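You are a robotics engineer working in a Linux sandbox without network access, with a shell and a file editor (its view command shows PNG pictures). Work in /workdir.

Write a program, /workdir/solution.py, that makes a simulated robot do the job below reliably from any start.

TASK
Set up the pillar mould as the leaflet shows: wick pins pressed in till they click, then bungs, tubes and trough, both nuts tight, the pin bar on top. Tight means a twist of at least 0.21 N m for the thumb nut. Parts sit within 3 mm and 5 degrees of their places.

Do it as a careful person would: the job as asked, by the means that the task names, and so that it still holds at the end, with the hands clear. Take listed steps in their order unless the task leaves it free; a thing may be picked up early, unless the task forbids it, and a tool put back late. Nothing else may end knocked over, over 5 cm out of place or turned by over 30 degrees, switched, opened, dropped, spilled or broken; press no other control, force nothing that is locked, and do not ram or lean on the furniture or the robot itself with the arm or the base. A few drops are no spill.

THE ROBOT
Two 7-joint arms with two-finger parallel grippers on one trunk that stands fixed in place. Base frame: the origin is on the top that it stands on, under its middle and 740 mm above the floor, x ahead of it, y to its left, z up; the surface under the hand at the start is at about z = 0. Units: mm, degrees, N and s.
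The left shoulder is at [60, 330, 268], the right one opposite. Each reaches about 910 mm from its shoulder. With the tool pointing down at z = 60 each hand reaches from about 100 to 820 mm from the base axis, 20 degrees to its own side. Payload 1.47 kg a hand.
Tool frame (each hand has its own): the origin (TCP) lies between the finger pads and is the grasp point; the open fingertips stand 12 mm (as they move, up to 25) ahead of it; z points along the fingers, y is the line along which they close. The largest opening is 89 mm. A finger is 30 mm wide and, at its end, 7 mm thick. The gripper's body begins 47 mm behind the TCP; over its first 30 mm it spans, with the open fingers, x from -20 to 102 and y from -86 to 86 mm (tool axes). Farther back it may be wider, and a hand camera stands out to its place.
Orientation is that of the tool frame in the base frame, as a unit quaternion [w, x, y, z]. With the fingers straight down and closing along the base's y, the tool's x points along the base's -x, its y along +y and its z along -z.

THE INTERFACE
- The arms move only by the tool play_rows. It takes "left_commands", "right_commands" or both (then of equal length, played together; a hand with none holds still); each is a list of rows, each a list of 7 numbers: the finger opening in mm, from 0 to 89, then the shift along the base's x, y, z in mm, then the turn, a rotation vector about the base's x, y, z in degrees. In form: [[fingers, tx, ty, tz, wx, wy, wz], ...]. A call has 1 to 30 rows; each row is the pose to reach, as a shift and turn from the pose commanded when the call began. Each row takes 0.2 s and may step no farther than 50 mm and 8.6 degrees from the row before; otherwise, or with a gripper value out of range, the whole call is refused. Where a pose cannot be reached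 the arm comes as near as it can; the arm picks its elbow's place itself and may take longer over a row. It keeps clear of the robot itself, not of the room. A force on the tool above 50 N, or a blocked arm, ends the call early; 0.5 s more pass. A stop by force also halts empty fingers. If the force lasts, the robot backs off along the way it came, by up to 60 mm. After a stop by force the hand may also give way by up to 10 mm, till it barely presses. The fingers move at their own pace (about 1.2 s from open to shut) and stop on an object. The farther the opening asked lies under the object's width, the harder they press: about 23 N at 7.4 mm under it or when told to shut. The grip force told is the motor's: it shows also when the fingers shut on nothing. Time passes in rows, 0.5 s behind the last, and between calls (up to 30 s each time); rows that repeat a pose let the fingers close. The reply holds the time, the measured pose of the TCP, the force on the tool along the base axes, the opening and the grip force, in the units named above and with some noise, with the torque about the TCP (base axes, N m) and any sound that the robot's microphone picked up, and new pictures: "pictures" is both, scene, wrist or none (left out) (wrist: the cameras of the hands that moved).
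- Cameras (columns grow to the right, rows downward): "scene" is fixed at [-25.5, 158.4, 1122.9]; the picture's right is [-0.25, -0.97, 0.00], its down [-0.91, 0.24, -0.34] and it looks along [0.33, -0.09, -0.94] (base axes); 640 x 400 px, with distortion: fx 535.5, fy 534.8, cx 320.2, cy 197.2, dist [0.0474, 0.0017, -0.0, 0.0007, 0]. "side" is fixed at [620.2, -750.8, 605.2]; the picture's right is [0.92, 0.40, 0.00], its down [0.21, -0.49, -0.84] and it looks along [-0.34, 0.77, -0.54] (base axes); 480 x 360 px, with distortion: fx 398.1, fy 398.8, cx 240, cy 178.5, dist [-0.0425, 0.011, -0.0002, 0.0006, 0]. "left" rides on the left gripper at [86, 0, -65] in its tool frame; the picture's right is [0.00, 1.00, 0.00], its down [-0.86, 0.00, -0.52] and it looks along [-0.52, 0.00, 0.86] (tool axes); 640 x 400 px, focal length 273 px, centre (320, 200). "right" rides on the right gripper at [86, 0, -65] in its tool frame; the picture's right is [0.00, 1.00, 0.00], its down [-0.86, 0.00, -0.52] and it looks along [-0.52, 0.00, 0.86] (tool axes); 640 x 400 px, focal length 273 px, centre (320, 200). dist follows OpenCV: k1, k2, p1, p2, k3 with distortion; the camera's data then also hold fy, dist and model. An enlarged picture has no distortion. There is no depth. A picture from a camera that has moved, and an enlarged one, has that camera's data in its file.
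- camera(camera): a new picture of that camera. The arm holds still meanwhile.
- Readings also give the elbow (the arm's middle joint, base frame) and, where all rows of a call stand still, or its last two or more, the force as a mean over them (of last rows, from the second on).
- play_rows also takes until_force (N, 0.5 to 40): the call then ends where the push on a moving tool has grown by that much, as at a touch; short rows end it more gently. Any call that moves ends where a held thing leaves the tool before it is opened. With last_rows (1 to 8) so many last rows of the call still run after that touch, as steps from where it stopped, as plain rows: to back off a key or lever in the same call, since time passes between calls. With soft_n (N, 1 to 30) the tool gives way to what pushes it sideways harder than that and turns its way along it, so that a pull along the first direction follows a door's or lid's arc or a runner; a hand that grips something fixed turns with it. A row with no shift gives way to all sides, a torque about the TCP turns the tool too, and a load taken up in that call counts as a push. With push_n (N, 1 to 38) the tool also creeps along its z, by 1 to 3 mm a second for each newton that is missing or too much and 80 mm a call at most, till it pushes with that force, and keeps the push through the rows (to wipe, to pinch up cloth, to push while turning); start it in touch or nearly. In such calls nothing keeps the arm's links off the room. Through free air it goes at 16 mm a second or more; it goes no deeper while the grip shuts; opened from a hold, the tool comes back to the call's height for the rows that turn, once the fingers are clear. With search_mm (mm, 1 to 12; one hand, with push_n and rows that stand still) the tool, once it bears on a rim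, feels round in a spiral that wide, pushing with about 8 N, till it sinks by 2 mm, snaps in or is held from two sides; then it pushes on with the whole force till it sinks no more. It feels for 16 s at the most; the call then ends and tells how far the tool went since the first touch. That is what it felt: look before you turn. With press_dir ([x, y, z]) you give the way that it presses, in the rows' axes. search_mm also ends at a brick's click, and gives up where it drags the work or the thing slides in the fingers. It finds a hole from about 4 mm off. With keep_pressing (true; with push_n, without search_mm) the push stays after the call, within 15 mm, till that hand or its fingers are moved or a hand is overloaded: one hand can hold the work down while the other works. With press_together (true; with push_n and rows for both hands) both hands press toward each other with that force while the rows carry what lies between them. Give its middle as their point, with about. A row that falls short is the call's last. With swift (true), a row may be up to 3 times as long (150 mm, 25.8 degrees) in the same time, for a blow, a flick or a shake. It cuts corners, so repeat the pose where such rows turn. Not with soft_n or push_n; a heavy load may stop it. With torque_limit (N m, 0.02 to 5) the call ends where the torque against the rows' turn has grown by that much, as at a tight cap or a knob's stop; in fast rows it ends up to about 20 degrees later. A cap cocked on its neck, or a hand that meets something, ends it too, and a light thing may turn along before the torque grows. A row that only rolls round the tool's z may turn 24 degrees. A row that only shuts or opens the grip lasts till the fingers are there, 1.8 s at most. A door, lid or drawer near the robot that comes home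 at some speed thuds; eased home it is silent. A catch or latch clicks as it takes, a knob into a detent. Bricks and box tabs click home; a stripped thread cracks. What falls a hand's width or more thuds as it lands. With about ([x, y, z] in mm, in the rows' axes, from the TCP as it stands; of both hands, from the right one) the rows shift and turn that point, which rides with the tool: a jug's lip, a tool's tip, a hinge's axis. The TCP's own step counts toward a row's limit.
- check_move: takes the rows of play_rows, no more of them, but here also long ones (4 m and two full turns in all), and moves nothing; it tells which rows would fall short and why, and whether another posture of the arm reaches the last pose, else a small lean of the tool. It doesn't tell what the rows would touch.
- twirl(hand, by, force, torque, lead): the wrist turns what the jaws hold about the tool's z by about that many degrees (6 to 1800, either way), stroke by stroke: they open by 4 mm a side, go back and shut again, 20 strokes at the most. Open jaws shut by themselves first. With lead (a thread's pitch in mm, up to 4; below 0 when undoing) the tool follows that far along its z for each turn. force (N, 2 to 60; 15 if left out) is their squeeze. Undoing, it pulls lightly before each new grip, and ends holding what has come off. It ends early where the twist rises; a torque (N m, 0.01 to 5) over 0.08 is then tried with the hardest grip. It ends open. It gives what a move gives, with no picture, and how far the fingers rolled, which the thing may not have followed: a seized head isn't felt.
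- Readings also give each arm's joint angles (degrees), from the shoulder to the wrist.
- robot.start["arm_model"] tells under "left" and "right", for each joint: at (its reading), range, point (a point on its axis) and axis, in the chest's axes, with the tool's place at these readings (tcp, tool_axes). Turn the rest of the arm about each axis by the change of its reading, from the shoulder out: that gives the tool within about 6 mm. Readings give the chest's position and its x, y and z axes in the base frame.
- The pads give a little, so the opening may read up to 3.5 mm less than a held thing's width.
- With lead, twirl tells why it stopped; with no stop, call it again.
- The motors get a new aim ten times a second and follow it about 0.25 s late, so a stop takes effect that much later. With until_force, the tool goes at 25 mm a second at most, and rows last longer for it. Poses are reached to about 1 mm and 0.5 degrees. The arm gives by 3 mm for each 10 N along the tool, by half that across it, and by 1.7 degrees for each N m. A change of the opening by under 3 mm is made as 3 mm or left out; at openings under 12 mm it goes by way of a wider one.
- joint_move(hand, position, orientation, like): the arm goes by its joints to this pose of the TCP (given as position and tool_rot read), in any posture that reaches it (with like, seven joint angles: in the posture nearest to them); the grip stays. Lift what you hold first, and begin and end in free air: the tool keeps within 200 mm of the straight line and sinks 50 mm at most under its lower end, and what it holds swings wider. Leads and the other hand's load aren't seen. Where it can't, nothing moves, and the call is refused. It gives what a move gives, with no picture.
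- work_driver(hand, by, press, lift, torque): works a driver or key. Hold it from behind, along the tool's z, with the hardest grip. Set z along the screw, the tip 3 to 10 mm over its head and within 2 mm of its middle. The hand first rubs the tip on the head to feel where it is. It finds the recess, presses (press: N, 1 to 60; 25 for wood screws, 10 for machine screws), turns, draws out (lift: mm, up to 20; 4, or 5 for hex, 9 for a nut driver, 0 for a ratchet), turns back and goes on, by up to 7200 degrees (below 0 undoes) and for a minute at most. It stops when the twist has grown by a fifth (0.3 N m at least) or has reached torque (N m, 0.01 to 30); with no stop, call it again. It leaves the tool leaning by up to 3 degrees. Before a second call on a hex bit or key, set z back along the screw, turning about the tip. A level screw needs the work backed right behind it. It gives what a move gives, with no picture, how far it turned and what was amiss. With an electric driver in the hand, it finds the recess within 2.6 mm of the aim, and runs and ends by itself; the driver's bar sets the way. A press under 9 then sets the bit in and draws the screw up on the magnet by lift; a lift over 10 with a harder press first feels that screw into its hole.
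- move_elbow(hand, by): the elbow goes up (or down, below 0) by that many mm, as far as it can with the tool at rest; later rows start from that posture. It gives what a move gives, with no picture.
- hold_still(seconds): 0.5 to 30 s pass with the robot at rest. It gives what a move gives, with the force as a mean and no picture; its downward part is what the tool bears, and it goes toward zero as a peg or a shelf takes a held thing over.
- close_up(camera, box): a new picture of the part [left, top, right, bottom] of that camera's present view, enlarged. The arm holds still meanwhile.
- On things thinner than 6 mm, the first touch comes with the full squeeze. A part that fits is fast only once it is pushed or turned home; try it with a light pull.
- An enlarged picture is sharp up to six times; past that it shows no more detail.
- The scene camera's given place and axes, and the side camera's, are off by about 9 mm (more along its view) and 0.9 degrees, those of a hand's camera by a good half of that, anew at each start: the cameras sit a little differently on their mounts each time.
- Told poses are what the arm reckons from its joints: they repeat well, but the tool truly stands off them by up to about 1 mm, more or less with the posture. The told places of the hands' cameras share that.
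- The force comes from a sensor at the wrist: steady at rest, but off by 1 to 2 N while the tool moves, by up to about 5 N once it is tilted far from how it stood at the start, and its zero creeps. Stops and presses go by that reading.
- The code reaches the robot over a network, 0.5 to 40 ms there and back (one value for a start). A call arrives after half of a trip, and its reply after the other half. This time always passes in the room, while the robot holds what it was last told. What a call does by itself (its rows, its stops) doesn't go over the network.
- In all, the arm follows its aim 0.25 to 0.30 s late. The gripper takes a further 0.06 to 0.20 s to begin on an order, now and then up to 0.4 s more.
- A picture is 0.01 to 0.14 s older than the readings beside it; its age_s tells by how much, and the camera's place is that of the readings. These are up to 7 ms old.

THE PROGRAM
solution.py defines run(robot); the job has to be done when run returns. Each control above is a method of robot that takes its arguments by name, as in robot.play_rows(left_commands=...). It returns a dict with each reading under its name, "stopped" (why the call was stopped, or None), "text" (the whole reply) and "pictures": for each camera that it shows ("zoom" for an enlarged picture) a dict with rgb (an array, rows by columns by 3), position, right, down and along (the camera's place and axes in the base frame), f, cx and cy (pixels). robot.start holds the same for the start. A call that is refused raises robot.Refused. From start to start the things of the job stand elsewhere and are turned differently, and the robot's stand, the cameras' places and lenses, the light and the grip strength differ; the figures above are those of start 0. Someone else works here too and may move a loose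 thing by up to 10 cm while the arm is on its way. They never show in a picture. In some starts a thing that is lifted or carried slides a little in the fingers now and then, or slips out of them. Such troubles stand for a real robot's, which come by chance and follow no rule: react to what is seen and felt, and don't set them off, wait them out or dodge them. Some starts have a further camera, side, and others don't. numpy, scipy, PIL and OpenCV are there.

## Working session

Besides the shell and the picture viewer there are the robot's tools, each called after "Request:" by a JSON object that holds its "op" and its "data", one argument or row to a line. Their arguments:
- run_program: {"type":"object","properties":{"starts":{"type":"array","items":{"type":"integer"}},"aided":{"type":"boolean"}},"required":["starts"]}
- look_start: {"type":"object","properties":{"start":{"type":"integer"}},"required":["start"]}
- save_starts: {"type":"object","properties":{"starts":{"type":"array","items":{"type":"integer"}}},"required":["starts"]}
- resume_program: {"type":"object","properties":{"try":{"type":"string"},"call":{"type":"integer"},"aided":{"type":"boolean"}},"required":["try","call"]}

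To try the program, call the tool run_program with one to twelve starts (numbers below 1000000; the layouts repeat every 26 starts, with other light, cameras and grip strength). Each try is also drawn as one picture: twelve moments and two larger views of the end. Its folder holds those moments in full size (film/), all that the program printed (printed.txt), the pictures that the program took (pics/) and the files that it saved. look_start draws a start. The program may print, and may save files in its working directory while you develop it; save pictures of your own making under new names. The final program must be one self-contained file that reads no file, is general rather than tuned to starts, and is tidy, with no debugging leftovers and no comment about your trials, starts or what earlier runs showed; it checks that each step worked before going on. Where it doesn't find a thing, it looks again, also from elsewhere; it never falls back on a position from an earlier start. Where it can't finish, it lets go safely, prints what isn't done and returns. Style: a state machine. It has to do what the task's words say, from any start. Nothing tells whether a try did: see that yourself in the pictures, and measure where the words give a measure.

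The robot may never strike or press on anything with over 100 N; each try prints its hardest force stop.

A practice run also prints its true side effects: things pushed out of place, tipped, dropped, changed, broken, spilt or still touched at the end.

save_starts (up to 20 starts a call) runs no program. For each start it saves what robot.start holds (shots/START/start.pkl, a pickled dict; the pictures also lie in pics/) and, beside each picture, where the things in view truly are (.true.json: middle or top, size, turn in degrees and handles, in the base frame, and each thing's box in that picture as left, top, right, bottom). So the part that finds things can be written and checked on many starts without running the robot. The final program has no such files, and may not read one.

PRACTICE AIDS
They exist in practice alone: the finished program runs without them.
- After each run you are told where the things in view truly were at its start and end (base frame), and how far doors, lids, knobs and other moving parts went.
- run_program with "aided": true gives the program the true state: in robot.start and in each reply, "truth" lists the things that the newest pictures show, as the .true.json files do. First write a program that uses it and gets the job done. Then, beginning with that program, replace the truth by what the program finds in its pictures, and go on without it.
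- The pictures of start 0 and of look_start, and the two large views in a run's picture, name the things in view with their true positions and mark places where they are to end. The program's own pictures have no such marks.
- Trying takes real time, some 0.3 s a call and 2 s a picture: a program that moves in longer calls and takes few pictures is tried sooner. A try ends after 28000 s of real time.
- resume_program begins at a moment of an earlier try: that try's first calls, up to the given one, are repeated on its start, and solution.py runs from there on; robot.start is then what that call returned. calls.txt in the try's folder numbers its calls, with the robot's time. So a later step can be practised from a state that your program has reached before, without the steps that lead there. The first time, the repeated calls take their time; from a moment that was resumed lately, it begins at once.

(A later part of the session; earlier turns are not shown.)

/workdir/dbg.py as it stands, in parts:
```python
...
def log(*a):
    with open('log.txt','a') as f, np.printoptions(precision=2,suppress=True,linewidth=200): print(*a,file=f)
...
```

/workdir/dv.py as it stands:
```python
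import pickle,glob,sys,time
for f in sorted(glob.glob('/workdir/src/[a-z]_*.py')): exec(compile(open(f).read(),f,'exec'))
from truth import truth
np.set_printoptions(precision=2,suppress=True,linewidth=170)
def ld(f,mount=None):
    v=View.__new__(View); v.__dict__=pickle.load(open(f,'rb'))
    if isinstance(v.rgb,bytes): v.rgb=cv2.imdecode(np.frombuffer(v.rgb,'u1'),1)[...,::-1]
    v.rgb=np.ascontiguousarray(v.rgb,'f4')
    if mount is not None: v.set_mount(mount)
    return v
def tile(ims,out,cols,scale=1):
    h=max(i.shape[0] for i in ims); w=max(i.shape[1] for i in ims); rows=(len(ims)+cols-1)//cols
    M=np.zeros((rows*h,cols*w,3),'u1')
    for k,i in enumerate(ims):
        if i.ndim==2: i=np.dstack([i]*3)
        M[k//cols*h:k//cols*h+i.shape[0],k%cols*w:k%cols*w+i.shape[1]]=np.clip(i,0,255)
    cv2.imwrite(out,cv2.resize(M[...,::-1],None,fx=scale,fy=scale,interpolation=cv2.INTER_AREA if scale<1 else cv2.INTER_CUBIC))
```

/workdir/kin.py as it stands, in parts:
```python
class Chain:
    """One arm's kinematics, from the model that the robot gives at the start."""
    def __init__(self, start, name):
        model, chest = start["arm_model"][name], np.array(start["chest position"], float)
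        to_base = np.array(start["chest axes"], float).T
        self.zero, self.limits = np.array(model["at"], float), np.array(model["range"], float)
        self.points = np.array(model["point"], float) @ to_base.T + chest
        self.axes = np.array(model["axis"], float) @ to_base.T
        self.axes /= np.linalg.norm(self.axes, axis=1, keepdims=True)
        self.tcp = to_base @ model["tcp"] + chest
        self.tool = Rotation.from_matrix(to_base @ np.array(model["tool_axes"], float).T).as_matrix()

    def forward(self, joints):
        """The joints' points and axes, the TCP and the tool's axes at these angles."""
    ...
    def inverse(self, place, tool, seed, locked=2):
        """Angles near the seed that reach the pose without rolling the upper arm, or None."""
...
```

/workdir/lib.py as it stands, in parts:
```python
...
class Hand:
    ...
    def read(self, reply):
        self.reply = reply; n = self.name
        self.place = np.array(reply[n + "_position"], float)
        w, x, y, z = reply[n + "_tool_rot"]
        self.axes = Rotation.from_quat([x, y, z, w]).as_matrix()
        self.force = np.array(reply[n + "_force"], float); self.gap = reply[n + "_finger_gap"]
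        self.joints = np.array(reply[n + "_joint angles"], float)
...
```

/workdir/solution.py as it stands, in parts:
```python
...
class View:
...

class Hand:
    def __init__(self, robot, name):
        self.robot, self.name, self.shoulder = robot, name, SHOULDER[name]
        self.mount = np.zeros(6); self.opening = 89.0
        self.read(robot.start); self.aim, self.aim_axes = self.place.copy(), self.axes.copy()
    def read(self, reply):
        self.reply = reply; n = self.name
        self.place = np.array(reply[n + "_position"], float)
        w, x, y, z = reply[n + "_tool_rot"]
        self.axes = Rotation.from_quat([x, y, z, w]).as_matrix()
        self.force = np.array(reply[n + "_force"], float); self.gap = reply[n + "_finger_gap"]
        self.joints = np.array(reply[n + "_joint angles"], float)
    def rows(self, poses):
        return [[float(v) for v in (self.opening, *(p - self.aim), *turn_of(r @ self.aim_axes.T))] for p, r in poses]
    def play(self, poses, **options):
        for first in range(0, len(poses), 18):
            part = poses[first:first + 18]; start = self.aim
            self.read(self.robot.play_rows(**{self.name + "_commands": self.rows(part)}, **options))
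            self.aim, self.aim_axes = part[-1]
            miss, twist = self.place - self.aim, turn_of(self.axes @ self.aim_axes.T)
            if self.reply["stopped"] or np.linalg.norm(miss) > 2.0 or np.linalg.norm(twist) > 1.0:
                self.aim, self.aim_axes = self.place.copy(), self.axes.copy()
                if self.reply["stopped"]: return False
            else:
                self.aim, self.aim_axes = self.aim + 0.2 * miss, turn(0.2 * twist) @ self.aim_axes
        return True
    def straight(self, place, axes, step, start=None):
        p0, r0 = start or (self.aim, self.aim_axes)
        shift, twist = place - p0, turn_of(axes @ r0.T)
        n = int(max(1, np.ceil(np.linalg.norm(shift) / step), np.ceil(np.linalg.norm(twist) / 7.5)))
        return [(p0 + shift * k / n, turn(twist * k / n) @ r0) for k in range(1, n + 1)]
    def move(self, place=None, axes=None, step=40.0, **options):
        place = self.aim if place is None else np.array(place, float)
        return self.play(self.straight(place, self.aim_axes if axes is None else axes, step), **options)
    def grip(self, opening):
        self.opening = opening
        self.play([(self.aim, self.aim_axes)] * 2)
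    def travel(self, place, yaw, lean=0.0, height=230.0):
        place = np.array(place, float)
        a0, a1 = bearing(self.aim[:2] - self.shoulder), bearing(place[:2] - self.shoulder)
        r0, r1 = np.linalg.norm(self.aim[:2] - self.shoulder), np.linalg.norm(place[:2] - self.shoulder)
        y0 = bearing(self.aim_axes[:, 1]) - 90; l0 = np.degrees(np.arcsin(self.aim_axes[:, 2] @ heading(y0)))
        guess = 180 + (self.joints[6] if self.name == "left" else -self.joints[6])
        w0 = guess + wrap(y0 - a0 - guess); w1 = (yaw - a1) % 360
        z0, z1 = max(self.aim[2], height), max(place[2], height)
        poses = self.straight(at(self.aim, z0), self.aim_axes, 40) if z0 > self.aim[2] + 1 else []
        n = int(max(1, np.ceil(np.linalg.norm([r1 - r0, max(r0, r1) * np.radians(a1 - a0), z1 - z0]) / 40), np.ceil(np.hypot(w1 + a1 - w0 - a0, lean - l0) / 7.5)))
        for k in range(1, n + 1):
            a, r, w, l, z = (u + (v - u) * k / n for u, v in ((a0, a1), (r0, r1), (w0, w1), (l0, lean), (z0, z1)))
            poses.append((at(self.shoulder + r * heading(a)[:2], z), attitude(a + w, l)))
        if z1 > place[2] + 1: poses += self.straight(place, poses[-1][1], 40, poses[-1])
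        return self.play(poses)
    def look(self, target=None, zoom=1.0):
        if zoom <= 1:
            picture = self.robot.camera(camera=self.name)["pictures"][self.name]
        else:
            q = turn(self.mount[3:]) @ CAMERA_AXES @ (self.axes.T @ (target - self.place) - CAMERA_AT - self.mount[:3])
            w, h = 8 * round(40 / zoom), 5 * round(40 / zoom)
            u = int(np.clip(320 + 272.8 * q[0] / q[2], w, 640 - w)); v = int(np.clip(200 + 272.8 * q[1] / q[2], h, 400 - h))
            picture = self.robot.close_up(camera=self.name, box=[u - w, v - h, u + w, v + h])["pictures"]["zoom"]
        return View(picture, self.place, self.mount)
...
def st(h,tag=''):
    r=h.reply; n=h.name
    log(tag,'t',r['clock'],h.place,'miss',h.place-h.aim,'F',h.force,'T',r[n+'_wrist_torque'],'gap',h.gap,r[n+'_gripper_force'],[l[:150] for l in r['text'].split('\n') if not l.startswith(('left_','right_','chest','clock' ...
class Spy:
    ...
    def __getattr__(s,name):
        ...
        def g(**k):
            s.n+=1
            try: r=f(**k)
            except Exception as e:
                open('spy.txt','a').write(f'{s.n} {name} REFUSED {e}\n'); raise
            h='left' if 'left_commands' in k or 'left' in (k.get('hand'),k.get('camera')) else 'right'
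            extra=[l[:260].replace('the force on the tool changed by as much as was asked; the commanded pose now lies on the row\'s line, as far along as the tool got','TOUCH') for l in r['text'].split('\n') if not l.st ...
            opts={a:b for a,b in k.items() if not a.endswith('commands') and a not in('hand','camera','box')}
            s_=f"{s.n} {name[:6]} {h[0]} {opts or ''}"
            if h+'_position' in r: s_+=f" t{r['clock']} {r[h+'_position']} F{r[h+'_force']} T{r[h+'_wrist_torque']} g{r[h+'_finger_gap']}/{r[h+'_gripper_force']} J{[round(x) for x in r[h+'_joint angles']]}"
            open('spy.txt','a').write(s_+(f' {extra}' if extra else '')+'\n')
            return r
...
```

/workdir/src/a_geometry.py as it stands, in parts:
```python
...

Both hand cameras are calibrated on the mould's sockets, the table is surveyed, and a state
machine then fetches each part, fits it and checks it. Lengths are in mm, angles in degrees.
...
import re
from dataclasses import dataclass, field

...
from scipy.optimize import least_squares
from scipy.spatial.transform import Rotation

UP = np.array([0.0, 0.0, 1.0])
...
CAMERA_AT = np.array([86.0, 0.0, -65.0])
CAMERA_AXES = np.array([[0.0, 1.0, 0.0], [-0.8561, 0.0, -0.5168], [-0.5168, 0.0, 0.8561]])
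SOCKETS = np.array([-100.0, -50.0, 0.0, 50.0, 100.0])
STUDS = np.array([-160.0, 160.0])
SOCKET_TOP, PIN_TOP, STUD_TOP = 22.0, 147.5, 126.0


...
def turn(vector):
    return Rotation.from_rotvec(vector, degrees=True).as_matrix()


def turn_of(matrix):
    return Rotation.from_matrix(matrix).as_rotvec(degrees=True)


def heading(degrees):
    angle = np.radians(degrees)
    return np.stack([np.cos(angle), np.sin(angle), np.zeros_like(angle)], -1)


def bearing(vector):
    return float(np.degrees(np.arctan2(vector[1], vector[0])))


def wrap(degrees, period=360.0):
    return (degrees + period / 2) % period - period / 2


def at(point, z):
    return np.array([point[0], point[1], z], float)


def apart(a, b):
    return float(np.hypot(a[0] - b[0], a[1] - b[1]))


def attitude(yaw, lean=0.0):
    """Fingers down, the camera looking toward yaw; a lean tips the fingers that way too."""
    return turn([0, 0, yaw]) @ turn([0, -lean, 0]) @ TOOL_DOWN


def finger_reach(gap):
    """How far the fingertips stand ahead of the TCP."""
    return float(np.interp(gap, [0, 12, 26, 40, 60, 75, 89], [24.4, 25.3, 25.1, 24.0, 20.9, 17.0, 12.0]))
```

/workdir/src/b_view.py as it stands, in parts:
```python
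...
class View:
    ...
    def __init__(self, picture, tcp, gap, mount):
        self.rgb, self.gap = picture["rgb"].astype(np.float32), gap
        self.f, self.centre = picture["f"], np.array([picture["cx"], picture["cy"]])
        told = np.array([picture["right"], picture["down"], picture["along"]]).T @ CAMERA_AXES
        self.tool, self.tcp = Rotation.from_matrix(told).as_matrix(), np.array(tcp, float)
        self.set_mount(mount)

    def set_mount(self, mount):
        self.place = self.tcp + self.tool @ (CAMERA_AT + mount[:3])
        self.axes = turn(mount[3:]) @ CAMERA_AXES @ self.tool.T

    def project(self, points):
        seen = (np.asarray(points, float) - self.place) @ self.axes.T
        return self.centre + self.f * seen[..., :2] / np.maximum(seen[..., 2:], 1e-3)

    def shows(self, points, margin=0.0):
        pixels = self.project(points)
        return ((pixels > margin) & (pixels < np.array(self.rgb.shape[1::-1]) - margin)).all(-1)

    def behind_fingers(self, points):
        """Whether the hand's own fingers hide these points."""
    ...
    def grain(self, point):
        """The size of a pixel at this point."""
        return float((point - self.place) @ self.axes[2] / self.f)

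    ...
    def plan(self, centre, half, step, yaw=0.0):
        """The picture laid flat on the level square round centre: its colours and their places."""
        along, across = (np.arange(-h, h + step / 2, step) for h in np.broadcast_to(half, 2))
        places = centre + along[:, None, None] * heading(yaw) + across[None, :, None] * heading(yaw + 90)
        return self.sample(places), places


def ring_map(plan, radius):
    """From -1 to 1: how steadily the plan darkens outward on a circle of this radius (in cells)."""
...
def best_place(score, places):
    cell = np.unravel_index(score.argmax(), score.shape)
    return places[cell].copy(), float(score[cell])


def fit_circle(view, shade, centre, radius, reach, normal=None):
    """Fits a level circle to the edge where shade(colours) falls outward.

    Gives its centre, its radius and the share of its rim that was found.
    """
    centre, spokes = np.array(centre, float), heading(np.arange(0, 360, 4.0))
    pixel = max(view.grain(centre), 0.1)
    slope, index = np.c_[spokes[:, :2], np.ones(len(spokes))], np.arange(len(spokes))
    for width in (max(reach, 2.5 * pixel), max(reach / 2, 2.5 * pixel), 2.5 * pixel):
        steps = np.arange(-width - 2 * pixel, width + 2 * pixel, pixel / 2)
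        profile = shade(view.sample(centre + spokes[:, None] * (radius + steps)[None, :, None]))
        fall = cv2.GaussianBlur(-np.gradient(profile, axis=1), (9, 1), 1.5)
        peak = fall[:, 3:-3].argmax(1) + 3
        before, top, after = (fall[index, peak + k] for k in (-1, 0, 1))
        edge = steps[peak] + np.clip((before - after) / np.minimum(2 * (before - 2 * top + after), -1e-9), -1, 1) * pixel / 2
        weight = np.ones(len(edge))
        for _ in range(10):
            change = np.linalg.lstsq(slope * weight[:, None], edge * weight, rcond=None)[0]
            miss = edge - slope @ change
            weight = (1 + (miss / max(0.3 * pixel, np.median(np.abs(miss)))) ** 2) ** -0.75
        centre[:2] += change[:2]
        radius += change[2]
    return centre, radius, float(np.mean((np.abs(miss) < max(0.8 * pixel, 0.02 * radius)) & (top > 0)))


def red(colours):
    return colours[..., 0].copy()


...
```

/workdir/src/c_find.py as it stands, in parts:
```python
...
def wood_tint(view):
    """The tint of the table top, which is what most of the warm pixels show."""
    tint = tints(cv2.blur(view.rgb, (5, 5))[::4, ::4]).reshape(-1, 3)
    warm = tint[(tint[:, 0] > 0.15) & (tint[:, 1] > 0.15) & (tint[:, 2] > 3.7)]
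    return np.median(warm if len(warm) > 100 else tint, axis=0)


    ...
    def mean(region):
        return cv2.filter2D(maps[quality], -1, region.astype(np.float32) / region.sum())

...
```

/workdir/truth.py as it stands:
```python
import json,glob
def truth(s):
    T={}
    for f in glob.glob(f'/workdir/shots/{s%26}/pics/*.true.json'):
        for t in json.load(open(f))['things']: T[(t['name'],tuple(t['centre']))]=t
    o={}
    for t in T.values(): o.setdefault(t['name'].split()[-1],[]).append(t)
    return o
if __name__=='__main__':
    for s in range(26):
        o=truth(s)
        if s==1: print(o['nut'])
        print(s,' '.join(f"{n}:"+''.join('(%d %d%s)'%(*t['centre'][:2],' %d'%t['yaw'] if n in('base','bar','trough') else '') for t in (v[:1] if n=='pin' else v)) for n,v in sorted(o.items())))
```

```bash
cd /workdir && python3 - <<'E'
import re
a=open('src/a_geometry.py').read()
a=a.replace("from dataclasses import dataclass, field","from dataclasses import dataclass, field, replace")
a=a.replace("from scipy.spatial.transform","from scipy.spatial import cKDTree\nfrom scipy.spatial.transform")
a=a.replace('''SOCKETS = np.array([-100.0, -50.0, 0.0, 50.0, 100.0])
STUDS = np.array([-160.0, 160.0])
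SOCKET_TOP, PIN_TOP, STUD_TOP = 22.0, 147.5, 126.0
''','''COLUMNS = np.array([[60.0, 330.0, 0.0], [60.0, -330.0, 0.0]])
CARRY_HEIGHT = 275.0
''')
a+='''

@dataclass(eq=False)
class Pose:
    """Where something stands: the middle of its foot, and the direction of its length."""
    centre: np.ndarray
    yaw: float = 0.0

    def point(self, along=0.0, z=0.0, across=0.0):
        return self.centre + along * heading(self.yaw) + across * heading(self.yaw + 90) + z * UP


# ---------------------------------------------------------------- the parts

def bright(colours):
    return colours[..., 0].copy()


def dark(colours):
    return -colours[..., 0]


def warm(colours):
    return (colours[..., 0] - colours[..., 2]) / (colours.sum(-1) + 30)


def ruddy(colours):
    return (colours[..., 0] - colours[..., 1]) / (colours.sum(-1) + 30)


@dataclass(frozen=True)
class Marks:
    """A row of level circles by which a thing is measured; shade falls outward across their rims."""
    places: tuple
    z: float
    radius: float
    shade: object


@dataclass(frozen=True)
class Kind:
    """A thing's size and marks, how it is gripped and where it goes on the mould."""
    name: str
    length: float
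    width: float
    height: float
    marks: Marks = None
    tip: float = 0.0        # the fingertips' height over its foot
    opening: float = 0.0    # of the fingers, before the grip
    gap: float = 0.0        # what the fingers read when they hold it
    slots: tuple = ()       # its places along the base
    above: float = 0.0      # the height of its foot just before it meets the mould
    seat: float = 0.0       # the height of its foot when it is home

    @property
    def long(self):
        return self.length > self.width


SOCKETS, STUDS, MIDDLE = (-100.0, -50.0, 0.0, 50.0, 100.0), (-160.0, 160.0), (0.0,)
BASE = Kind("base", 360, 90, 12, Marks(SOCKETS, 22, 5.3, bright))
POST = Kind("post", 15, 15, 126)
BLOCK = Kind("block", 200, 39, 28, Marks((-80.0, -40.0, 0.0, 40.0, 80.0), 28, 2.7, dark))
PIN = Kind("pin", 4, 4, 135, None, 77.3, 24, 4, SOCKETS, 28, 12.5)
BUNG = Kind("bung", 34, 34, 20, Marks(MIDDLE, 20, 2.25, dark), 8.8, 42, 21, SOCKETS, 152, 12)
TUBE = Kind("tube", 32, 32, 90, Marks(MIDDLE, 90, 14, dark), 67.3, 48, 31, SOCKETS, 156, 16)
TROUGH = Kind("trough", 350, 52, 16, Marks(SOCKETS, 3.8, 11.6, warm), 2.9, 66, 52, MIDDLE, 155, 106)
NUT = Kind("nut", 30, 30, 24, Marks(MIDDLE, 24, 3.7, dark), 12.2, 46, 30, STUDS, 132, 111)
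BAR = Kind("bar", 260, 18, 16, Marks(SOCKETS, 16, 3.4, dark), 2.8, 32, 18, MIDDLE, 154, 122)
ORDER = (PIN, BUNG, TUBE, TROUGH, NUT, BAR)
PIN_FOOT = 6.0
'''
open('src/a_geometry.py','w').write(a)
b=open('src/b_view.py').read()
b=b[:b.index('def red(colours)')].replace("radius, reach, normal=None)","radius, reach)")
b+='''def find_marks(view, pose, marks, slack):
    """The marks that this picture shows within slack of their places, as pairs of place and centre."""
    step = marks.radius / 10
    shown = [along for along in marks.places
             if view.shows(pose.point(along, marks.z), 20) and not view.behind_fingers(pose.point(along, marks.z))]
    maps = []
    for along in shown:
        colours, places = view.plan(pose.point(along, marks.z), slack + 1.5 * marks.radius, step)
        inside = np.linalg.norm(places - pose.point(along, marks.z), axis=-1) < slack
        maps.append((ring_map(marks.shade(colours), 10) * inside, places))
    if not maps:
        return []
    play = 2 * int(2.5 / step) + 1
    together = sum(maximum_filter(score, play) for score, _ in maps)
    near = maximum_filter(together >= together.max() - 1e-6, play)
    found = []
    for along, (score, places) in zip(shown, maps):
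        centre, strength = best_place(score * near, places)
        if strength > 0.3 and view.shows(centre, 5 + marks.radius / view.grain(centre)):
            centre, radius, share = fit_circle(view, marks.shade, centre, marks.radius, 0.15 * marks.radius)
            if share > 0.55 and abs(radius - marks.radius) < 0.4 + 0.08 * marks.radius:
                found.append((along, centre))
    return found


def measure(view, pose, marks, slack):
    """The pose that the marks in this picture give, or None where it shows none."""
    found = find_marks(view, pose, marks, slack)
    if not found:
        return None
    alongs, centres = (np.array(part) for part in zip(*found))
    yaw = pose.yaw
    if np.ptp(alongs) >= 80:
        yaw += wrap(bearing((alongs - alongs.mean()) @ centres) - yaw)
    return Pose(at(np.median(centres - alongs[:, None] * heading(yaw), axis=0), pose.centre[2]), yaw)


def adjust(sightings, base, mount):
    """The camera's mount and the base's pose that fit the pixels of the sockets best, and the misfit."""
    def misses(x):
        pose, out = Pose(at(x[6:8], 0), x[8]), []
        for view, pixels in sightings:
            view.set_mount(x[:6])
            for along, pixel in pixels:
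                point = pose.point(along, BASE.marks.z)
                out.append((view.project(point) - pixel) * view.grain(point))
        return np.r_[np.ravel(out), x[:3] / 100, x[3:6] / 5]

    fit = least_squares(misses, np.r_[mount, base.centre[:2], base.yaw], loss="soft_l1", f_scale=0.3)
    return fit.x[:6], Pose(at(fit.x[6:8], 0), fit.x[8]), float(np.percentile(np.abs(misses(fit.x)[:-6]), 80))


'''
b=b.replace("        self.set_mount(mount)\n\n    def set_mount","        self.wood = wood_tint(self.rgb)\n        self.set_mount(mount)\n\n    def set_mount")
open('src/b_view.py','w').write(b)
E
ls runs/019_start1; python3 - <<'E'
import pickle
d=pickle.load(open('/workdir/mounts.pkl','rb')); print(d if len(str(d))<600 else str(d)[:600])
E
cat t4.py
```

```text
c_left_0.pkl
c_left_0.png
c_left_1.pkl
c_left_1.png
c_left_2.pkl
c_left_2.png
c_left_3.pkl
c_left_3.png
c_left_4.pkl
c_left_4.png
c_right_0.pkl
c_right_0.png
c_right_1.pkl
c_right_1.png
c_right_2.pkl
c_right_2.png
c_right_3.pkl
c_right_3.png
c_right_4.pkl
c_right_4.png
calls.txt
film
film.png
pics
printed.txt
s_left_A.pkl
s_left_A.png
s_left_B.pkl
s_left_B.png
s_left_C.pkl
s_left_C.png
s_left_E.pkl
s_left_E.png
s_right_A.pkl
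s_right_A.png
s_right_B.pkl
s_right_B.png
s_right_C.pkl
s_right_C.png
s_right_D.pkl
s_right_D.png
s_right_E.pkl
s_right_E.png
solution.py
spy.txt
{(1, 'left'): array([ 5.17236337, -3.09663077, -0.54747669,  0.17306418,  0.13109109,
       -0.05219226]), (1, 'right'): array([ 1.35571838,  3.12118354, -1.62546698, -0.7319975 , -0.39024307,
        0.02940302]), (2, 'left'): array([ 7.68716156, -2.86115338, -7.64749312,  0.69751578, -0.43526411,
       -0.04999398]), (2, 'right'): array([ 2.88554846, -1.55052213, -0.36091276,  0.55342256, -0.74734619,
       -0.18363237]), (3, 'left'): array([-3.13046152, -4.09871564,  0.74590851,  0.47942373,  0.24939266,
        0.4056806 ]), (3, 'right'): array([-0.54061208, -3.79779729, -6.91860633, -0
from dv import *
ims=[]
for n in ('front89','front62','front28','side'):
    v=ld(f'runs/021_start0/{n}.pkl')
    Z,X=np.meshgrid(np.arange(200,-30.1,-0.5),np.arange(-120,120.1,0.5),indexing='ij'); P=np.array([330,-330,330])+np.stack([X,0*X,Z],-1)
    im=255*(v.sample(P)/255)**0.5; im[::40,::2]=[0,255,0]; im[::2,::40]=[0,255,0]; im[400,::1]=[255,0,0]; im[:,240]=[255,0,0]; ims.append(im)
ims.append(ld('runs/021_start0/wide.pkl').rgb[:,80:561])
tile(ims,'m.png',3)
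```

```bash
cd /workdir && cat > src/c_find.py <<'E'
# ---------------------------------------------------------------- finding things

def tints(colours):
    """Red against green, green against blue, and brightness, as logarithms."""
    logs = np.log(colours + 8)
    return np.stack([logs[..., 0] - logs[..., 1], logs[..., 1] - logs[..., 2], logs[..., 1]], -1)


def wood_tint(rgb):
    """The tint of the table top, which is what most of the warm pixels show."""
    tint = tints(cv2.blur(rgb, (5, 5))[::4, ::4]).reshape(-1, 3)
    wooden = tint[(tint[:, 0] > 0.15) & (tint[:, 1] > 0.15) & (tint[:, 2] > 3.7)]
    return np.median(wooden if len(wooden) > 100 else tint, axis=0)


def qualities(colours, wood):
    """How red, tan, grey and so on these colours are: 0 for the table, about 1 for a part."""
    tint = tints(colours)
    reddish, golden, light = tint[..., 0], tint[..., 1], tint[..., 2] - wood[2]
    hue = golden - reddish * wood[1] / wood[0]
    grey = np.clip((0.7 - (reddish + golden) / (wood[0] + wood[1])) / 0.45, 0, 1)
    green = np.clip((0.25 * golden + wood[0] - 0.33 - reddish) / 0.15, 0, 1)
    glare = np.clip((light - 0.5) / 0.3, 0, 1)
    return {"red": -hue / 0.6, "tan": hue / 0.16 * (1 - grey), "grey": grey, "green": green * (1 - glare),
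            "brass": np.maximum((hue - 0.15) / 0.3 * (1 - grey), glare), "dark": (-light - 0.3) / 0.6}


def overhead(views, centre, half, step):
    """Qualities of the level patch round centre, as most of the views see them, and their places."""
    layers = {}
    for view in views:
        colours, places = view.plan(centre, half, step)
        unseen = ~view.shows(places) | view.behind_fingers(places)
        for name, layer in qualities(cv2.GaussianBlur(colours, (0, 0), 0.6), view.wood).items():
            layers.setdefault(name, []).append(np.where(unseen, np.inf, np.clip(layer, 0, 1)))
    seen = np.isfinite(layers["red"]).sum(0)
    middle = np.stack([np.maximum(seen - 1, 0) // 2, seen // 2]).clip(0, len(views) - 1)
    maps = {name: np.where(seen > 0, np.take_along_axis(np.sort(stack, 0), middle, 0).mean(0), 0).astype(np.float32)
            for name, stack in layers.items()}
    return dict(maps, seen=seen > 0), places


def band(layer, step, inner, outer):
    """The mean of a layer between two radii round each cell."""
    reach = int(outer / step) + 1
    distance = np.hypot(*np.mgrid[-reach:reach + 1, -reach:reach + 1]) * step
    kernel = np.clip((outer - distance) / step + 0.5, 0, 1) * np.clip((distance - inner) / step + 0.5, 0, 1)
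    return cv2.filter2D(layer, -1, kernel / kernel.sum())


def round_score(kind, maps, step):
    """How well each cell does as the middle of this round thing."""
    if kind is BUNG:
        return band(maps["red"], step, 3, 13) - band(maps["red"], step, 22, 28)
    if kind is NUT:
        return band(maps["brass"], step, 5, 13) - band(maps["brass"], step, 20, 26)
    rim = band(maps["grey"], step, 14, 16) - band(maps["grey"], step, 18, 21)
    hollow = band(maps["dark"], step, -1, 12) - band(maps["dark"], step, 14.5, 16)
    return 1.5 * np.minimum(rim, hollow)


def long_score(kind, maps, step, yaw):
    """How well each cell does as the middle of this long thing, lying at this yaw."""
    layer = maps[{BASE: "green", TROUGH: "grey", LEAFLET: "grey"}.get(kind, "tan")]
    reach = int((kind.length / 2 + 25) / step)
    cells = np.stack(np.mgrid[-reach:reach + 1, -reach:reach + 1], -1) * step
    beyond, across = np.abs(cells @ heading(yaw)[:2]) - kind.length / 2, cells @ heading(yaw + 90)[:2]

    def mean(region):
        return cv2.filter2D(layer, -1, region.astype(np.float32) / region.sum())

    inside = mean((beyond < 0) & (np.abs(across) < kind.width / 2 - 1))
    near, far = (mean((beyond < 0) & (np.abs(side * across - kind.width / 2 - 10) < 6)) for side in (1, -1))
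    ends = mean((np.abs(beyond - 12) < 10) & (np.abs(across) < kind.width / 2))
    return inside - 0.2 * ends - (near + 1 - far if kind is LEAFLET else np.maximum(near, far))


def search(kind, views, centre, half, least=0.5):
    """Poses where this kind of thing shows in the patch round centre, the likeliest first."""
    step = 3.0 if kind.long else 1.5
    level = {TROUGH: 6.0, BUNG: 15.0}.get(kind, kind.height)
    maps, places = overhead(views, at(centre, level), np.add(half, kind.length / 2 + 15), step)
    yaws = np.arange(0, 180, 2.5) if kind.long else [0.0]
    scores = np.array([long_score(kind, maps, step, yaw) if kind.long else round_score(kind, maps, step) for yaw in yaws])
    score, which = scores.max(0), scores.argmax(0)
    score[(np.abs(places - at(centre, 0))[..., :2] > half).any(-1)] = 0
    found = []
    for cell in np.argsort(-score, axis=None)[:np.count_nonzero(score > least)]:
        place = places.reshape(-1, 3)[cell]
        if all(apart(place, other.centre) > max(0.6 * kind.length, 28) for other in found):
            found.append(Pose(at(place, 0), float(yaws[which.flat[cell]])))
    return found


def table_edge(views):
    """How far to the left the table top is seen to reach: a wall may stand right behind it."""
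    maps, places = overhead(views, np.array([330.0, 680.0, 0.0]), (200, 300), 4.0)
    wooden = ((maps["grey"] < 0.5) & maps["seen"]).sum(0) / np.maximum(maps["seen"].sum(0), 30)
    return float(places[0, np.cumsum(wooden - 0.5).argmax(), 1])


E
sed -i 's/^POST = Kind("post", 15, 15, 126)/POST = Kind("post", 15, 15, 126)\nLEAFLET = Kind("leaflet", 425, 24, 0)/; s/^@dataclass(frozen=True)\nclass Kind/XX/' src/a_geometry.py
python3 - <<'E'
a=open('/workdir/src/a_geometry.py').read()
a=a.replace("@dataclass(frozen=True)\nclass Kind","@dataclass(frozen=True, eq=False)\nclass Kind")
open('/workdir/src/a_geometry.py','w').write(a)
d=open('/workdir/dv.py').read()
d=d.replace("    if mount is not None","    if not hasattr(v,'wood'): v.wood=wood_tint(v.rgb)\n    if not hasattr(v,'gap'): v.gap=89\n    if mount is not None")
open('/workdir/dv.py','w').write(d)
E
cat > t6.py <<'E'
from dv import *
M=pickle.load(open('mounts.pkl','rb')); ims=[]
for s in (1,2,3,4,9,13):
    V=[]
    for n in ('left','right'):
        W=[ld(f,M[s,n]) for f in sorted(glob.glob(f'runs/019_start{s}/s_{n}_*.pkl'))]
        w=np.median([v.wood[:2] for v in W],0)
        for v in W: v.wood[:2]=w
        V+=W
        if n=='left': print(s,'edge',[table_edge(W[:k]) for k in range(1,len(W)+1)],[v.tcp.round() for v in W][:2])
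    T=truth(s); t=time.time()
    for k in (BASE,LEAFLET,TROUGH,BAR,BLOCK,BUNG,TUBE,NUT):
        F=search(k,V,np.array([330,50,0]),(380,760))
        tr=T.get(k.name,[])
        print('  ',k.name,' '.join('(%d %d%s)%s'%(*p.centre[:2],' %d'%p.yaw if k.long else '','' if any(apart(p.centre,q['centre'])<9 for q in tr) else '?') for p in F))
    print(time.time()-t)
E
python3 t6.py
```

```text
1 edge [524.0, 524.0, 528.0, 528.0] [array([407., 237., 380.]), array([357.,  62., 380.])]
   base (337 -128 92)
   leaflet (505 -76 87)?
   trough (213 -99 90)
   bar (444 -90 92)
   block (141 144 82)? (441 -114 92)?
   bung (404 356) (491 333) (465 245) (342 144) (153 -76)
   tube (340 -571) (116 -153) (220 -346) (408 -354) (286 -457)
   nut (434 -267) (419 -422) (232 -167)? (233 -23)? (692 335)? (233 -71)? (232 -119)? (64 269)? (233 -230)? (215 58)?
41.784404277801514
2 edge [828.0, 832.0, 832.0, 832.0, 832.0] [array([408., 237., 380.]), array([358.,  63., 380.])]
   base (364 229 92)
   leaflet (523 172 87)? (142 -442 0)?
   trough (156 81 102)
   bar (459 174 97)
   block (264 489 85)?
   bung (404 654) (387 579) (509 602) (98 479) (134 552)
   tube (229 -156) (336 -73) (505 -120) (376 -147) (289 -186)
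   nut (415 -275)? (98 -230)? (182 8)? (172 53)? (670 646)?
37.597405433654785
3 edge [824.0, 824.0, 824.0, 824.0, 824.0] [array([408., 237., 380.]), array([358.,  63., 380.])]
   base (331 199 90)
   leaflet (529 226 90)? (187 -445 0)?
   trough (216 198 95)
   bar (471 195 90)
   block (258 534 90)?
   bung (351 647) (432 366) (137 422) (318 564) (138 518)
   tube (463 21) (442 -115) (420 139) (118 -30) (408 -261)
   nut (263 -245)? (365 -137)? (233 118)? (680 644)? (229 37)?
38.873767375946045
4 edge [524.0, 524.0, 528.0, 528.0] [array([408., 237., 380.]), array([357.,  63., 380.])]
   base (340 -92 90)
   leaflet (517 -97 90)?
   trough (225 -147 90)
   bar (450 -177 77)
   block (165 168 57)? (456 -147 72)?
   bung (405 410) (188 330) (455 101) (380 135) (452 41)
   tube (107 -135) (241 -388) (346 -333) (486 -349) (529 -535)
   nut (326 -561)? (397 -389)? (236 -212)? (244 -68)? (241 -164)? (242 -116)? (226 11)?
35.84721064567566
9 edge [724.0, 724.0, 724.0, 724.0, 724.0] [array([408., 236., 380.]), array([358.,  63., 380.])]
   base (316 85 95)
   leaflet (517 31 92)? (277 118 95)?
   trough (119 -87 95)
   bar (510 363 167)
   block (285 462 80)?
   bung (510 491) (446 575) (93 494) (323 309) (257 308)
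   tube (346 -237) (321 -327) (453 21) (441 -201) (472 -304)
   nut (419 -78)? (383 -156)? (706 472)? (133 -57)? (139 -105)?
41.73846101760864
13 edge [724.0, 724.0, 724.0, 724.0, 724.0] [array([408., 237., 380.]), array([358.,  62., 380.])]
   base (325 97 90)
   leaflet (535 97 90)? (286 154 90)?
   trough (228 81 90)
   bar (129 0 85)
   block (228 447 110)? (129 30 87)?
   bung (468 263) (462 462) (144 194) (410 348) (374 419)
   tube (472 70) (411 121) (478 -106) (238 -132) (172 -252)
   nut (246 -246)? (356 -237)? (235 55)? (235 7)? (679 536)? (236 101)?
48.31537222862244
```

```bash
cd /workdir && python3 - <<'E'
c=open('src/c_find.py').read()
i=c.index('def long_score'); j=c.index('def search')
c=c[:i]+'''def long_score(kind, maps, step, yaw):
    """How well each cell does as the middle of this long thing, lying at this yaw."""
    layer = maps[{BASE: "green", TROUGH: "grey", LEAFLET: "grey"}.get(kind, "tan")]
    side = int(np.hypot(*layer.shape))
    spin = np.array([heading(yaw + 90), heading(yaw)])[:, 1::-1]
    warp = np.c_[spin, side / 2 - spin @ (np.array(layer.shape[::-1]) - 1) / 2]
    upright = cv2.warpAffine(layer, warp, (side, side))

    def mean(length, width, along=0.0, across=0.0):
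        box = cv2.blur(upright, (2 * round(width / step / 2 - 0.5) + 1, 2 * round(length / step / 2 - 0.5) + 1))
        return np.roll(box, (-round(along / step), -round(across / step)), (0, 1))

    near, far = (mean(kind.length, 10, across=way * (kind.width / 2 + 10)) for way in (1, -1))
    ends = sum(mean(20, kind.width, along=way * (kind.length / 2 + 12)) for way in (1, -1))
    flanks = near + 1 - far if kind is LEAFLET else np.maximum(near, far)
    score = mean(kind.length, kind.width - 2) - 0.1 * ends - flanks
    return cv2.warpAffine(score, warp, layer.shape[::-1], flags=cv2.INTER_LINEAR | cv2.WARP_INVERSE_MAP)


'''+c[j:]
c=c.replace('''    found = []
    for cell in np.argsort(-score, axis=None)[:np.count_nonzero(score > least)]:
''','''    score *= score == maximum_filter(score, 7)
    found = []
    for cell in np.argsort(-score, axis=None)[:np.count_nonzero(score > least)]:
''')
open('src/c_find.py','w').write(c)
k=open('kin.py').read().strip()
open('src/d_arm.py','w').write('''# ---------------------------------------------------------------- the arms

'''+k+'''


class Hand:
    """One arm with its gripper and camera. It keeps the pose last commanded as its aim."""

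    def __init__(self, robot, name):
        self.robot, self.name, self.side = robot, name, 1 if name == "left" else -1
        self.chain = Chain(robot.start, name)
        self.shoulder = at(self.chain.points[0], 0)
        self.mount, self.wood, self.opening, self.heard = np.zeros(6), None, 89.0, []
        self.read(robot.start)
        self.aim, self.aim_tool = self.place, self.tool

    def read(self, reply):
        w, x, y, z = reply[self.name + "_tool_rot"]
        self.place, self.tool = np.array(reply[self.name + "_position"], float), Rotation.from_quat([x, y, z, w]).as_matrix()
        self.joints, self.gap = np.array(reply[self.name + "_joint angles"], float), reply[self.name + "_finger_gap"]
        self.stopped, self.text = reply["stopped"], reply["text"]
        self.heard += re.findall(r"\\w+", " ".join(re.findall(r"heard: (.*)", self.text)))

    def follow(self, reply, place, tool):
        """Takes in the reply to a move toward this pose, and tells whether the hand got there."""
        self.read(reply)
        miss, twist = self.place - place, turn_of(self.tool @ tool.T)
        arrived = not self.stopped and np.linalg.norm(miss) < 4 and np.linalg.norm(twist) < 2
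        trust = 0.3 if arrived else 1.0
        self.aim, self.aim_tool = place + trust * miss, turn(trust * twist) @ tool
        return arrived

    def azimuth(self, place):
        return bearing(place - self.shoulder)

    def posture(self, place, tool):
        """The joint angles for this pose with the arm in an upright plane, or None."""
        return self.chain.inverse(place, tool, [-self.side * self.azimuth(place), -10, 0, 140, 0, 50, 0])

    def row(self, place, tool):
        return [float(value) for value in (self.opening, *(place - self.aim), *turn_of(tool @ self.aim_tool.T))]

    def reaches(self, places, tool):
        reply = self.robot.check_move(**{self.name + "_commands": [self.row(place, tool) for place in places]})
        return "fall short" not in reply["text"]

    def move(self, place, tool=None, step=40.0, **options):
        """Goes straight to the pose, step mm a row; False where it was stopped or fell short."""
        tool = self.aim_tool if tool is None else tool
        while True:
            whole = np.array(self.row(place, tool))
            count = int(max(1, np.ceil(np.linalg.norm(whole[1:4]) / step), np.ceil(np.linalg.norm(whole[4:]) / 7.5)))
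            rows = [np.r_[whole[0], whole[1:] * k / count] for k in range(1, min(count, 30) + 1)]
            reply = self.robot.play_rows(**{self.name + "_commands": [row.tolist() for row in rows]}, **options)
            arrived = self.follow(reply, self.aim + rows[-1][1:4], turn(rows[-1][4:]) @ self.aim_tool)
            if not arrived or count <= 30:
                return arrived

    def feel(self, place, tool=None, force=4.0, step=5.0):
        """Goes slowly to the pose; False where it touched something on the way."""
        return self.move(place, tool, step, until_force=force)

    def swing(self, place, tool):
        """Goes by the joints to the pose."""
        x, y, z, w = Rotation.from_matrix(tool).as_quat().tolist()
        reply = self.robot.joint_move(hand=self.name, position=place.tolist(), orientation=[w, x, y, z],
                                      like=self.posture(place, tool).tolist())
        return self.follow(reply, place, tool)

    def grip(self, opening):
        self.opening = float(opening)
        self.read(self.robot.play_rows(**{self.name + "_commands": [self.row(self.aim, self.aim_tool)] * 2}))

    def twirl(self, **options):
        self.read(self.robot.twirl(hand=self.name, **options))
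        self.aim, self.aim_tool, self.opening = self.place, self.tool, float(self.gap)

    def look(self, target=None, span=None):
        """A picture: the whole view, or enlarged so that it shows span mm round the target."""
        seen = None if target is None else (turn(self.mount[3:]) @ CAMERA_AXES
                                            @ (self.tool.T @ (target - self.place) - CAMERA_AT - self.mount[:3]))
        size = 40 if seen is None else int(np.clip(np.ceil(FOCAL * span / max(seen[2], 1) / 5), 7, 40))
        if size == 40:
            picture = self.robot.camera(camera=self.name)["pictures"][self.name]
        else:
            half = size * np.array([8, 5])
            middle = np.clip(PICTURE / 2 + FOCAL * seen[:2] / seen[2], half, PICTURE - half).astype(int)
            picture = self.robot.close_up(camera=self.name, box=[*map(int, middle - half), *map(int, middle + half)])["pictures"]["zoom"]
        view = View(picture, self.place, self.gap, self.mount)
        if self.wood is not None:
            view.wood[:2] = self.wood
        return view


''')
a=open('src/a_geometry.py').read()
a=a.replace("COLUMNS =","PICTURE, FOCAL = np.array([640, 400]), 273.0\nCOLUMNS =")
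a=a.replace('''def finger_reach''','''def yaw_of(tool):
    return bearing(tool[:, 1]) - 90


def finger_reach''')
a+='''

@dataclass(eq=False)
class Thing(Pose):
    kind: Kind = None

    def outline_distance(self, points):
        """How far these points lie outside its footprint."""
        offset = np.asarray(points, float)[..., :2] - self.centre[:2]
        if not self.kind.long:
            return np.linalg.norm(offset, axis=-1) - self.kind.width / 2
        beyond = np.abs(offset @ heading(self.yaw + np.array([0, 90]))[:, :2].T) - [self.kind.length / 2, self.kind.width / 2]
        return np.linalg.norm(np.maximum(beyond, 0), axis=-1) + np.minimum(beyond.max(-1), 0)

    def surface(self):
        """Points on its top and down its sides."""
        length, width, height = self.kind.length, self.kind.width, self.kind.height
        if self.kind.long:
            grid = np.meshgrid(*(np.linspace(-size / 2, size / 2, int(size / 9) + 2) for size in (length, width)))
            return self.point(grid[0].reshape(-1, 1), height, grid[1].reshape(-1, 1))
        ring = width / 2 * heading(np.linspace(0, 360, int(width / 2.5) + 4, endpoint=False))
        return np.vstack([self.point(z=z) + ring for z in np.arange(height, 5, -20)] + [self.point(z=height)])


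'''
open('src/a_geometry.py','w').write(a)
E
cat > src/e_room.py <<'E'
# ---------------------------------------------------------------- the room and the plans

def hand_clearance(points, place, tool, opening):
    """How far these points stay from the gripper at this pose, and from its way there."""
    inner, reach = opening / 2, finger_reach(opening)
    corner, behind = (np.interp(opening, [0, 28, 62, 89], values) for values in ([56, 65, 78, 87], [40, 44, 56, 68]))
    low_x, high_x, half_y, front = np.array([
        [-16, 16, inner + 8, reach], [-16, 16, inner + 13, reach - 9], [-16, 16, inner + 18, reach - 38],  # fingers
        [-8, 8, (inner + 18 + corner) / 2, (reach - behind) / 2 - 12], [-8, 8, corner, 8 - behind],        # their links
        [-22, 22, 50, -47], [-38, 38, 52, -90], [-56, 0, 17, -80], [-48, 48, 48, -150],                    # the body
        [75, 108, 22, -63], [0, 108, 15, -98]]).T                                                          # the camera
    x, y, z = ((points - place) @ tool).T[..., None]
    beyond = np.stack([np.maximum(low_x - x, x - high_x), np.abs(y) - half_y, z - front])
    return float((np.linalg.norm(np.maximum(beyond, 0), axis=0) + np.minimum(beyond.max(0), 0)).min(initial=99))


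def grasp_path(thing, tool):
    """The TCP's places on its way to grip a thing: at carrying height, just over it, and at the grip."""
    kind = thing.kind
    grip = thing.point(z=kind.tip) - tool @ [-19 * tool[2, 0], 0, finger_reach(kind.gap)]
    over = grip + max(30, kind.height - kind.tip + 14) * UP
    return over + tool[:, 2] * max(CARRY_HEIGHT - over[2], 0) / tool[2, 2], over, grip


def load_clearance(points, thing, tool):
    """How far these points stay from a round thing that is drawn away along a leaning tool."""
    high, over, grip = grasp_path(thing, tool)
    feet = thing.centre + np.linspace(over, high, 16) - grip
    offsets = points[:, None] - feet
    return float(np.hypot(np.maximum(np.hypot(offsets[..., 0], offsets[..., 1]) - thing.kind.width / 2, 0),
                          np.minimum(offsets[..., 2], 0)).min(initial=99))


class Room:
    """What is known of the table: the mould, the loose things, the leaflet and the wall."""

    def __init__(self, hands):
        self.hands, self.base, self.block, self.leaflet = hands, None, None, None
        self.edge, self.loose, self.fitted = COLUMNS[0, 1] + 170, [], set()

    def seated(self, kind, slot, foot=None):
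        return Thing(self.base.point(slot, kind.seat if foot is None else foot), self.base.yaw, kind)

    def standing(self):
        """Everything on the table but the leaflet."""
        mould = [self.seated(POST, slot) for slot in STUDS] + [self.seated(*part) for part in self.fitted]
        return [thing for thing in (self.base, self.block, *mould, *self.loose) if thing]

    def obstacles(self, thing, known_as=None):
        """Points on all that stands near this thing, but for itself and what it sits on."""
        points = [other.surface() for other in self.standing()
                  if other is not known_as and apart(other.centre, thing.centre) > (-1 if other.kind.long else 3)]
        ring = heading(np.arange(0, 360, 12.0))
        for z in np.arange(10, 350, 20.0):
            points += [at(column, z) + (54 if 20 < z < 190 else 66) * ring for column in COLUMNS]
            points.append(z * UP + (52 if z < 120 else 30) * ring)
        if self.leaflet:
            along, z = (grid.reshape(-1, 1) for grid in np.meshgrid(np.linspace(-220, 220, 45), np.linspace(0, 235, 24)))
            points.append(self.leaflet.point(along, z, LEAFLET.width / 2 - 0.65 * z))
        points = np.vstack(points)
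        return points[thing.outline_distance(points) < 230]

    def arm_is_clear(self, hand, joints):
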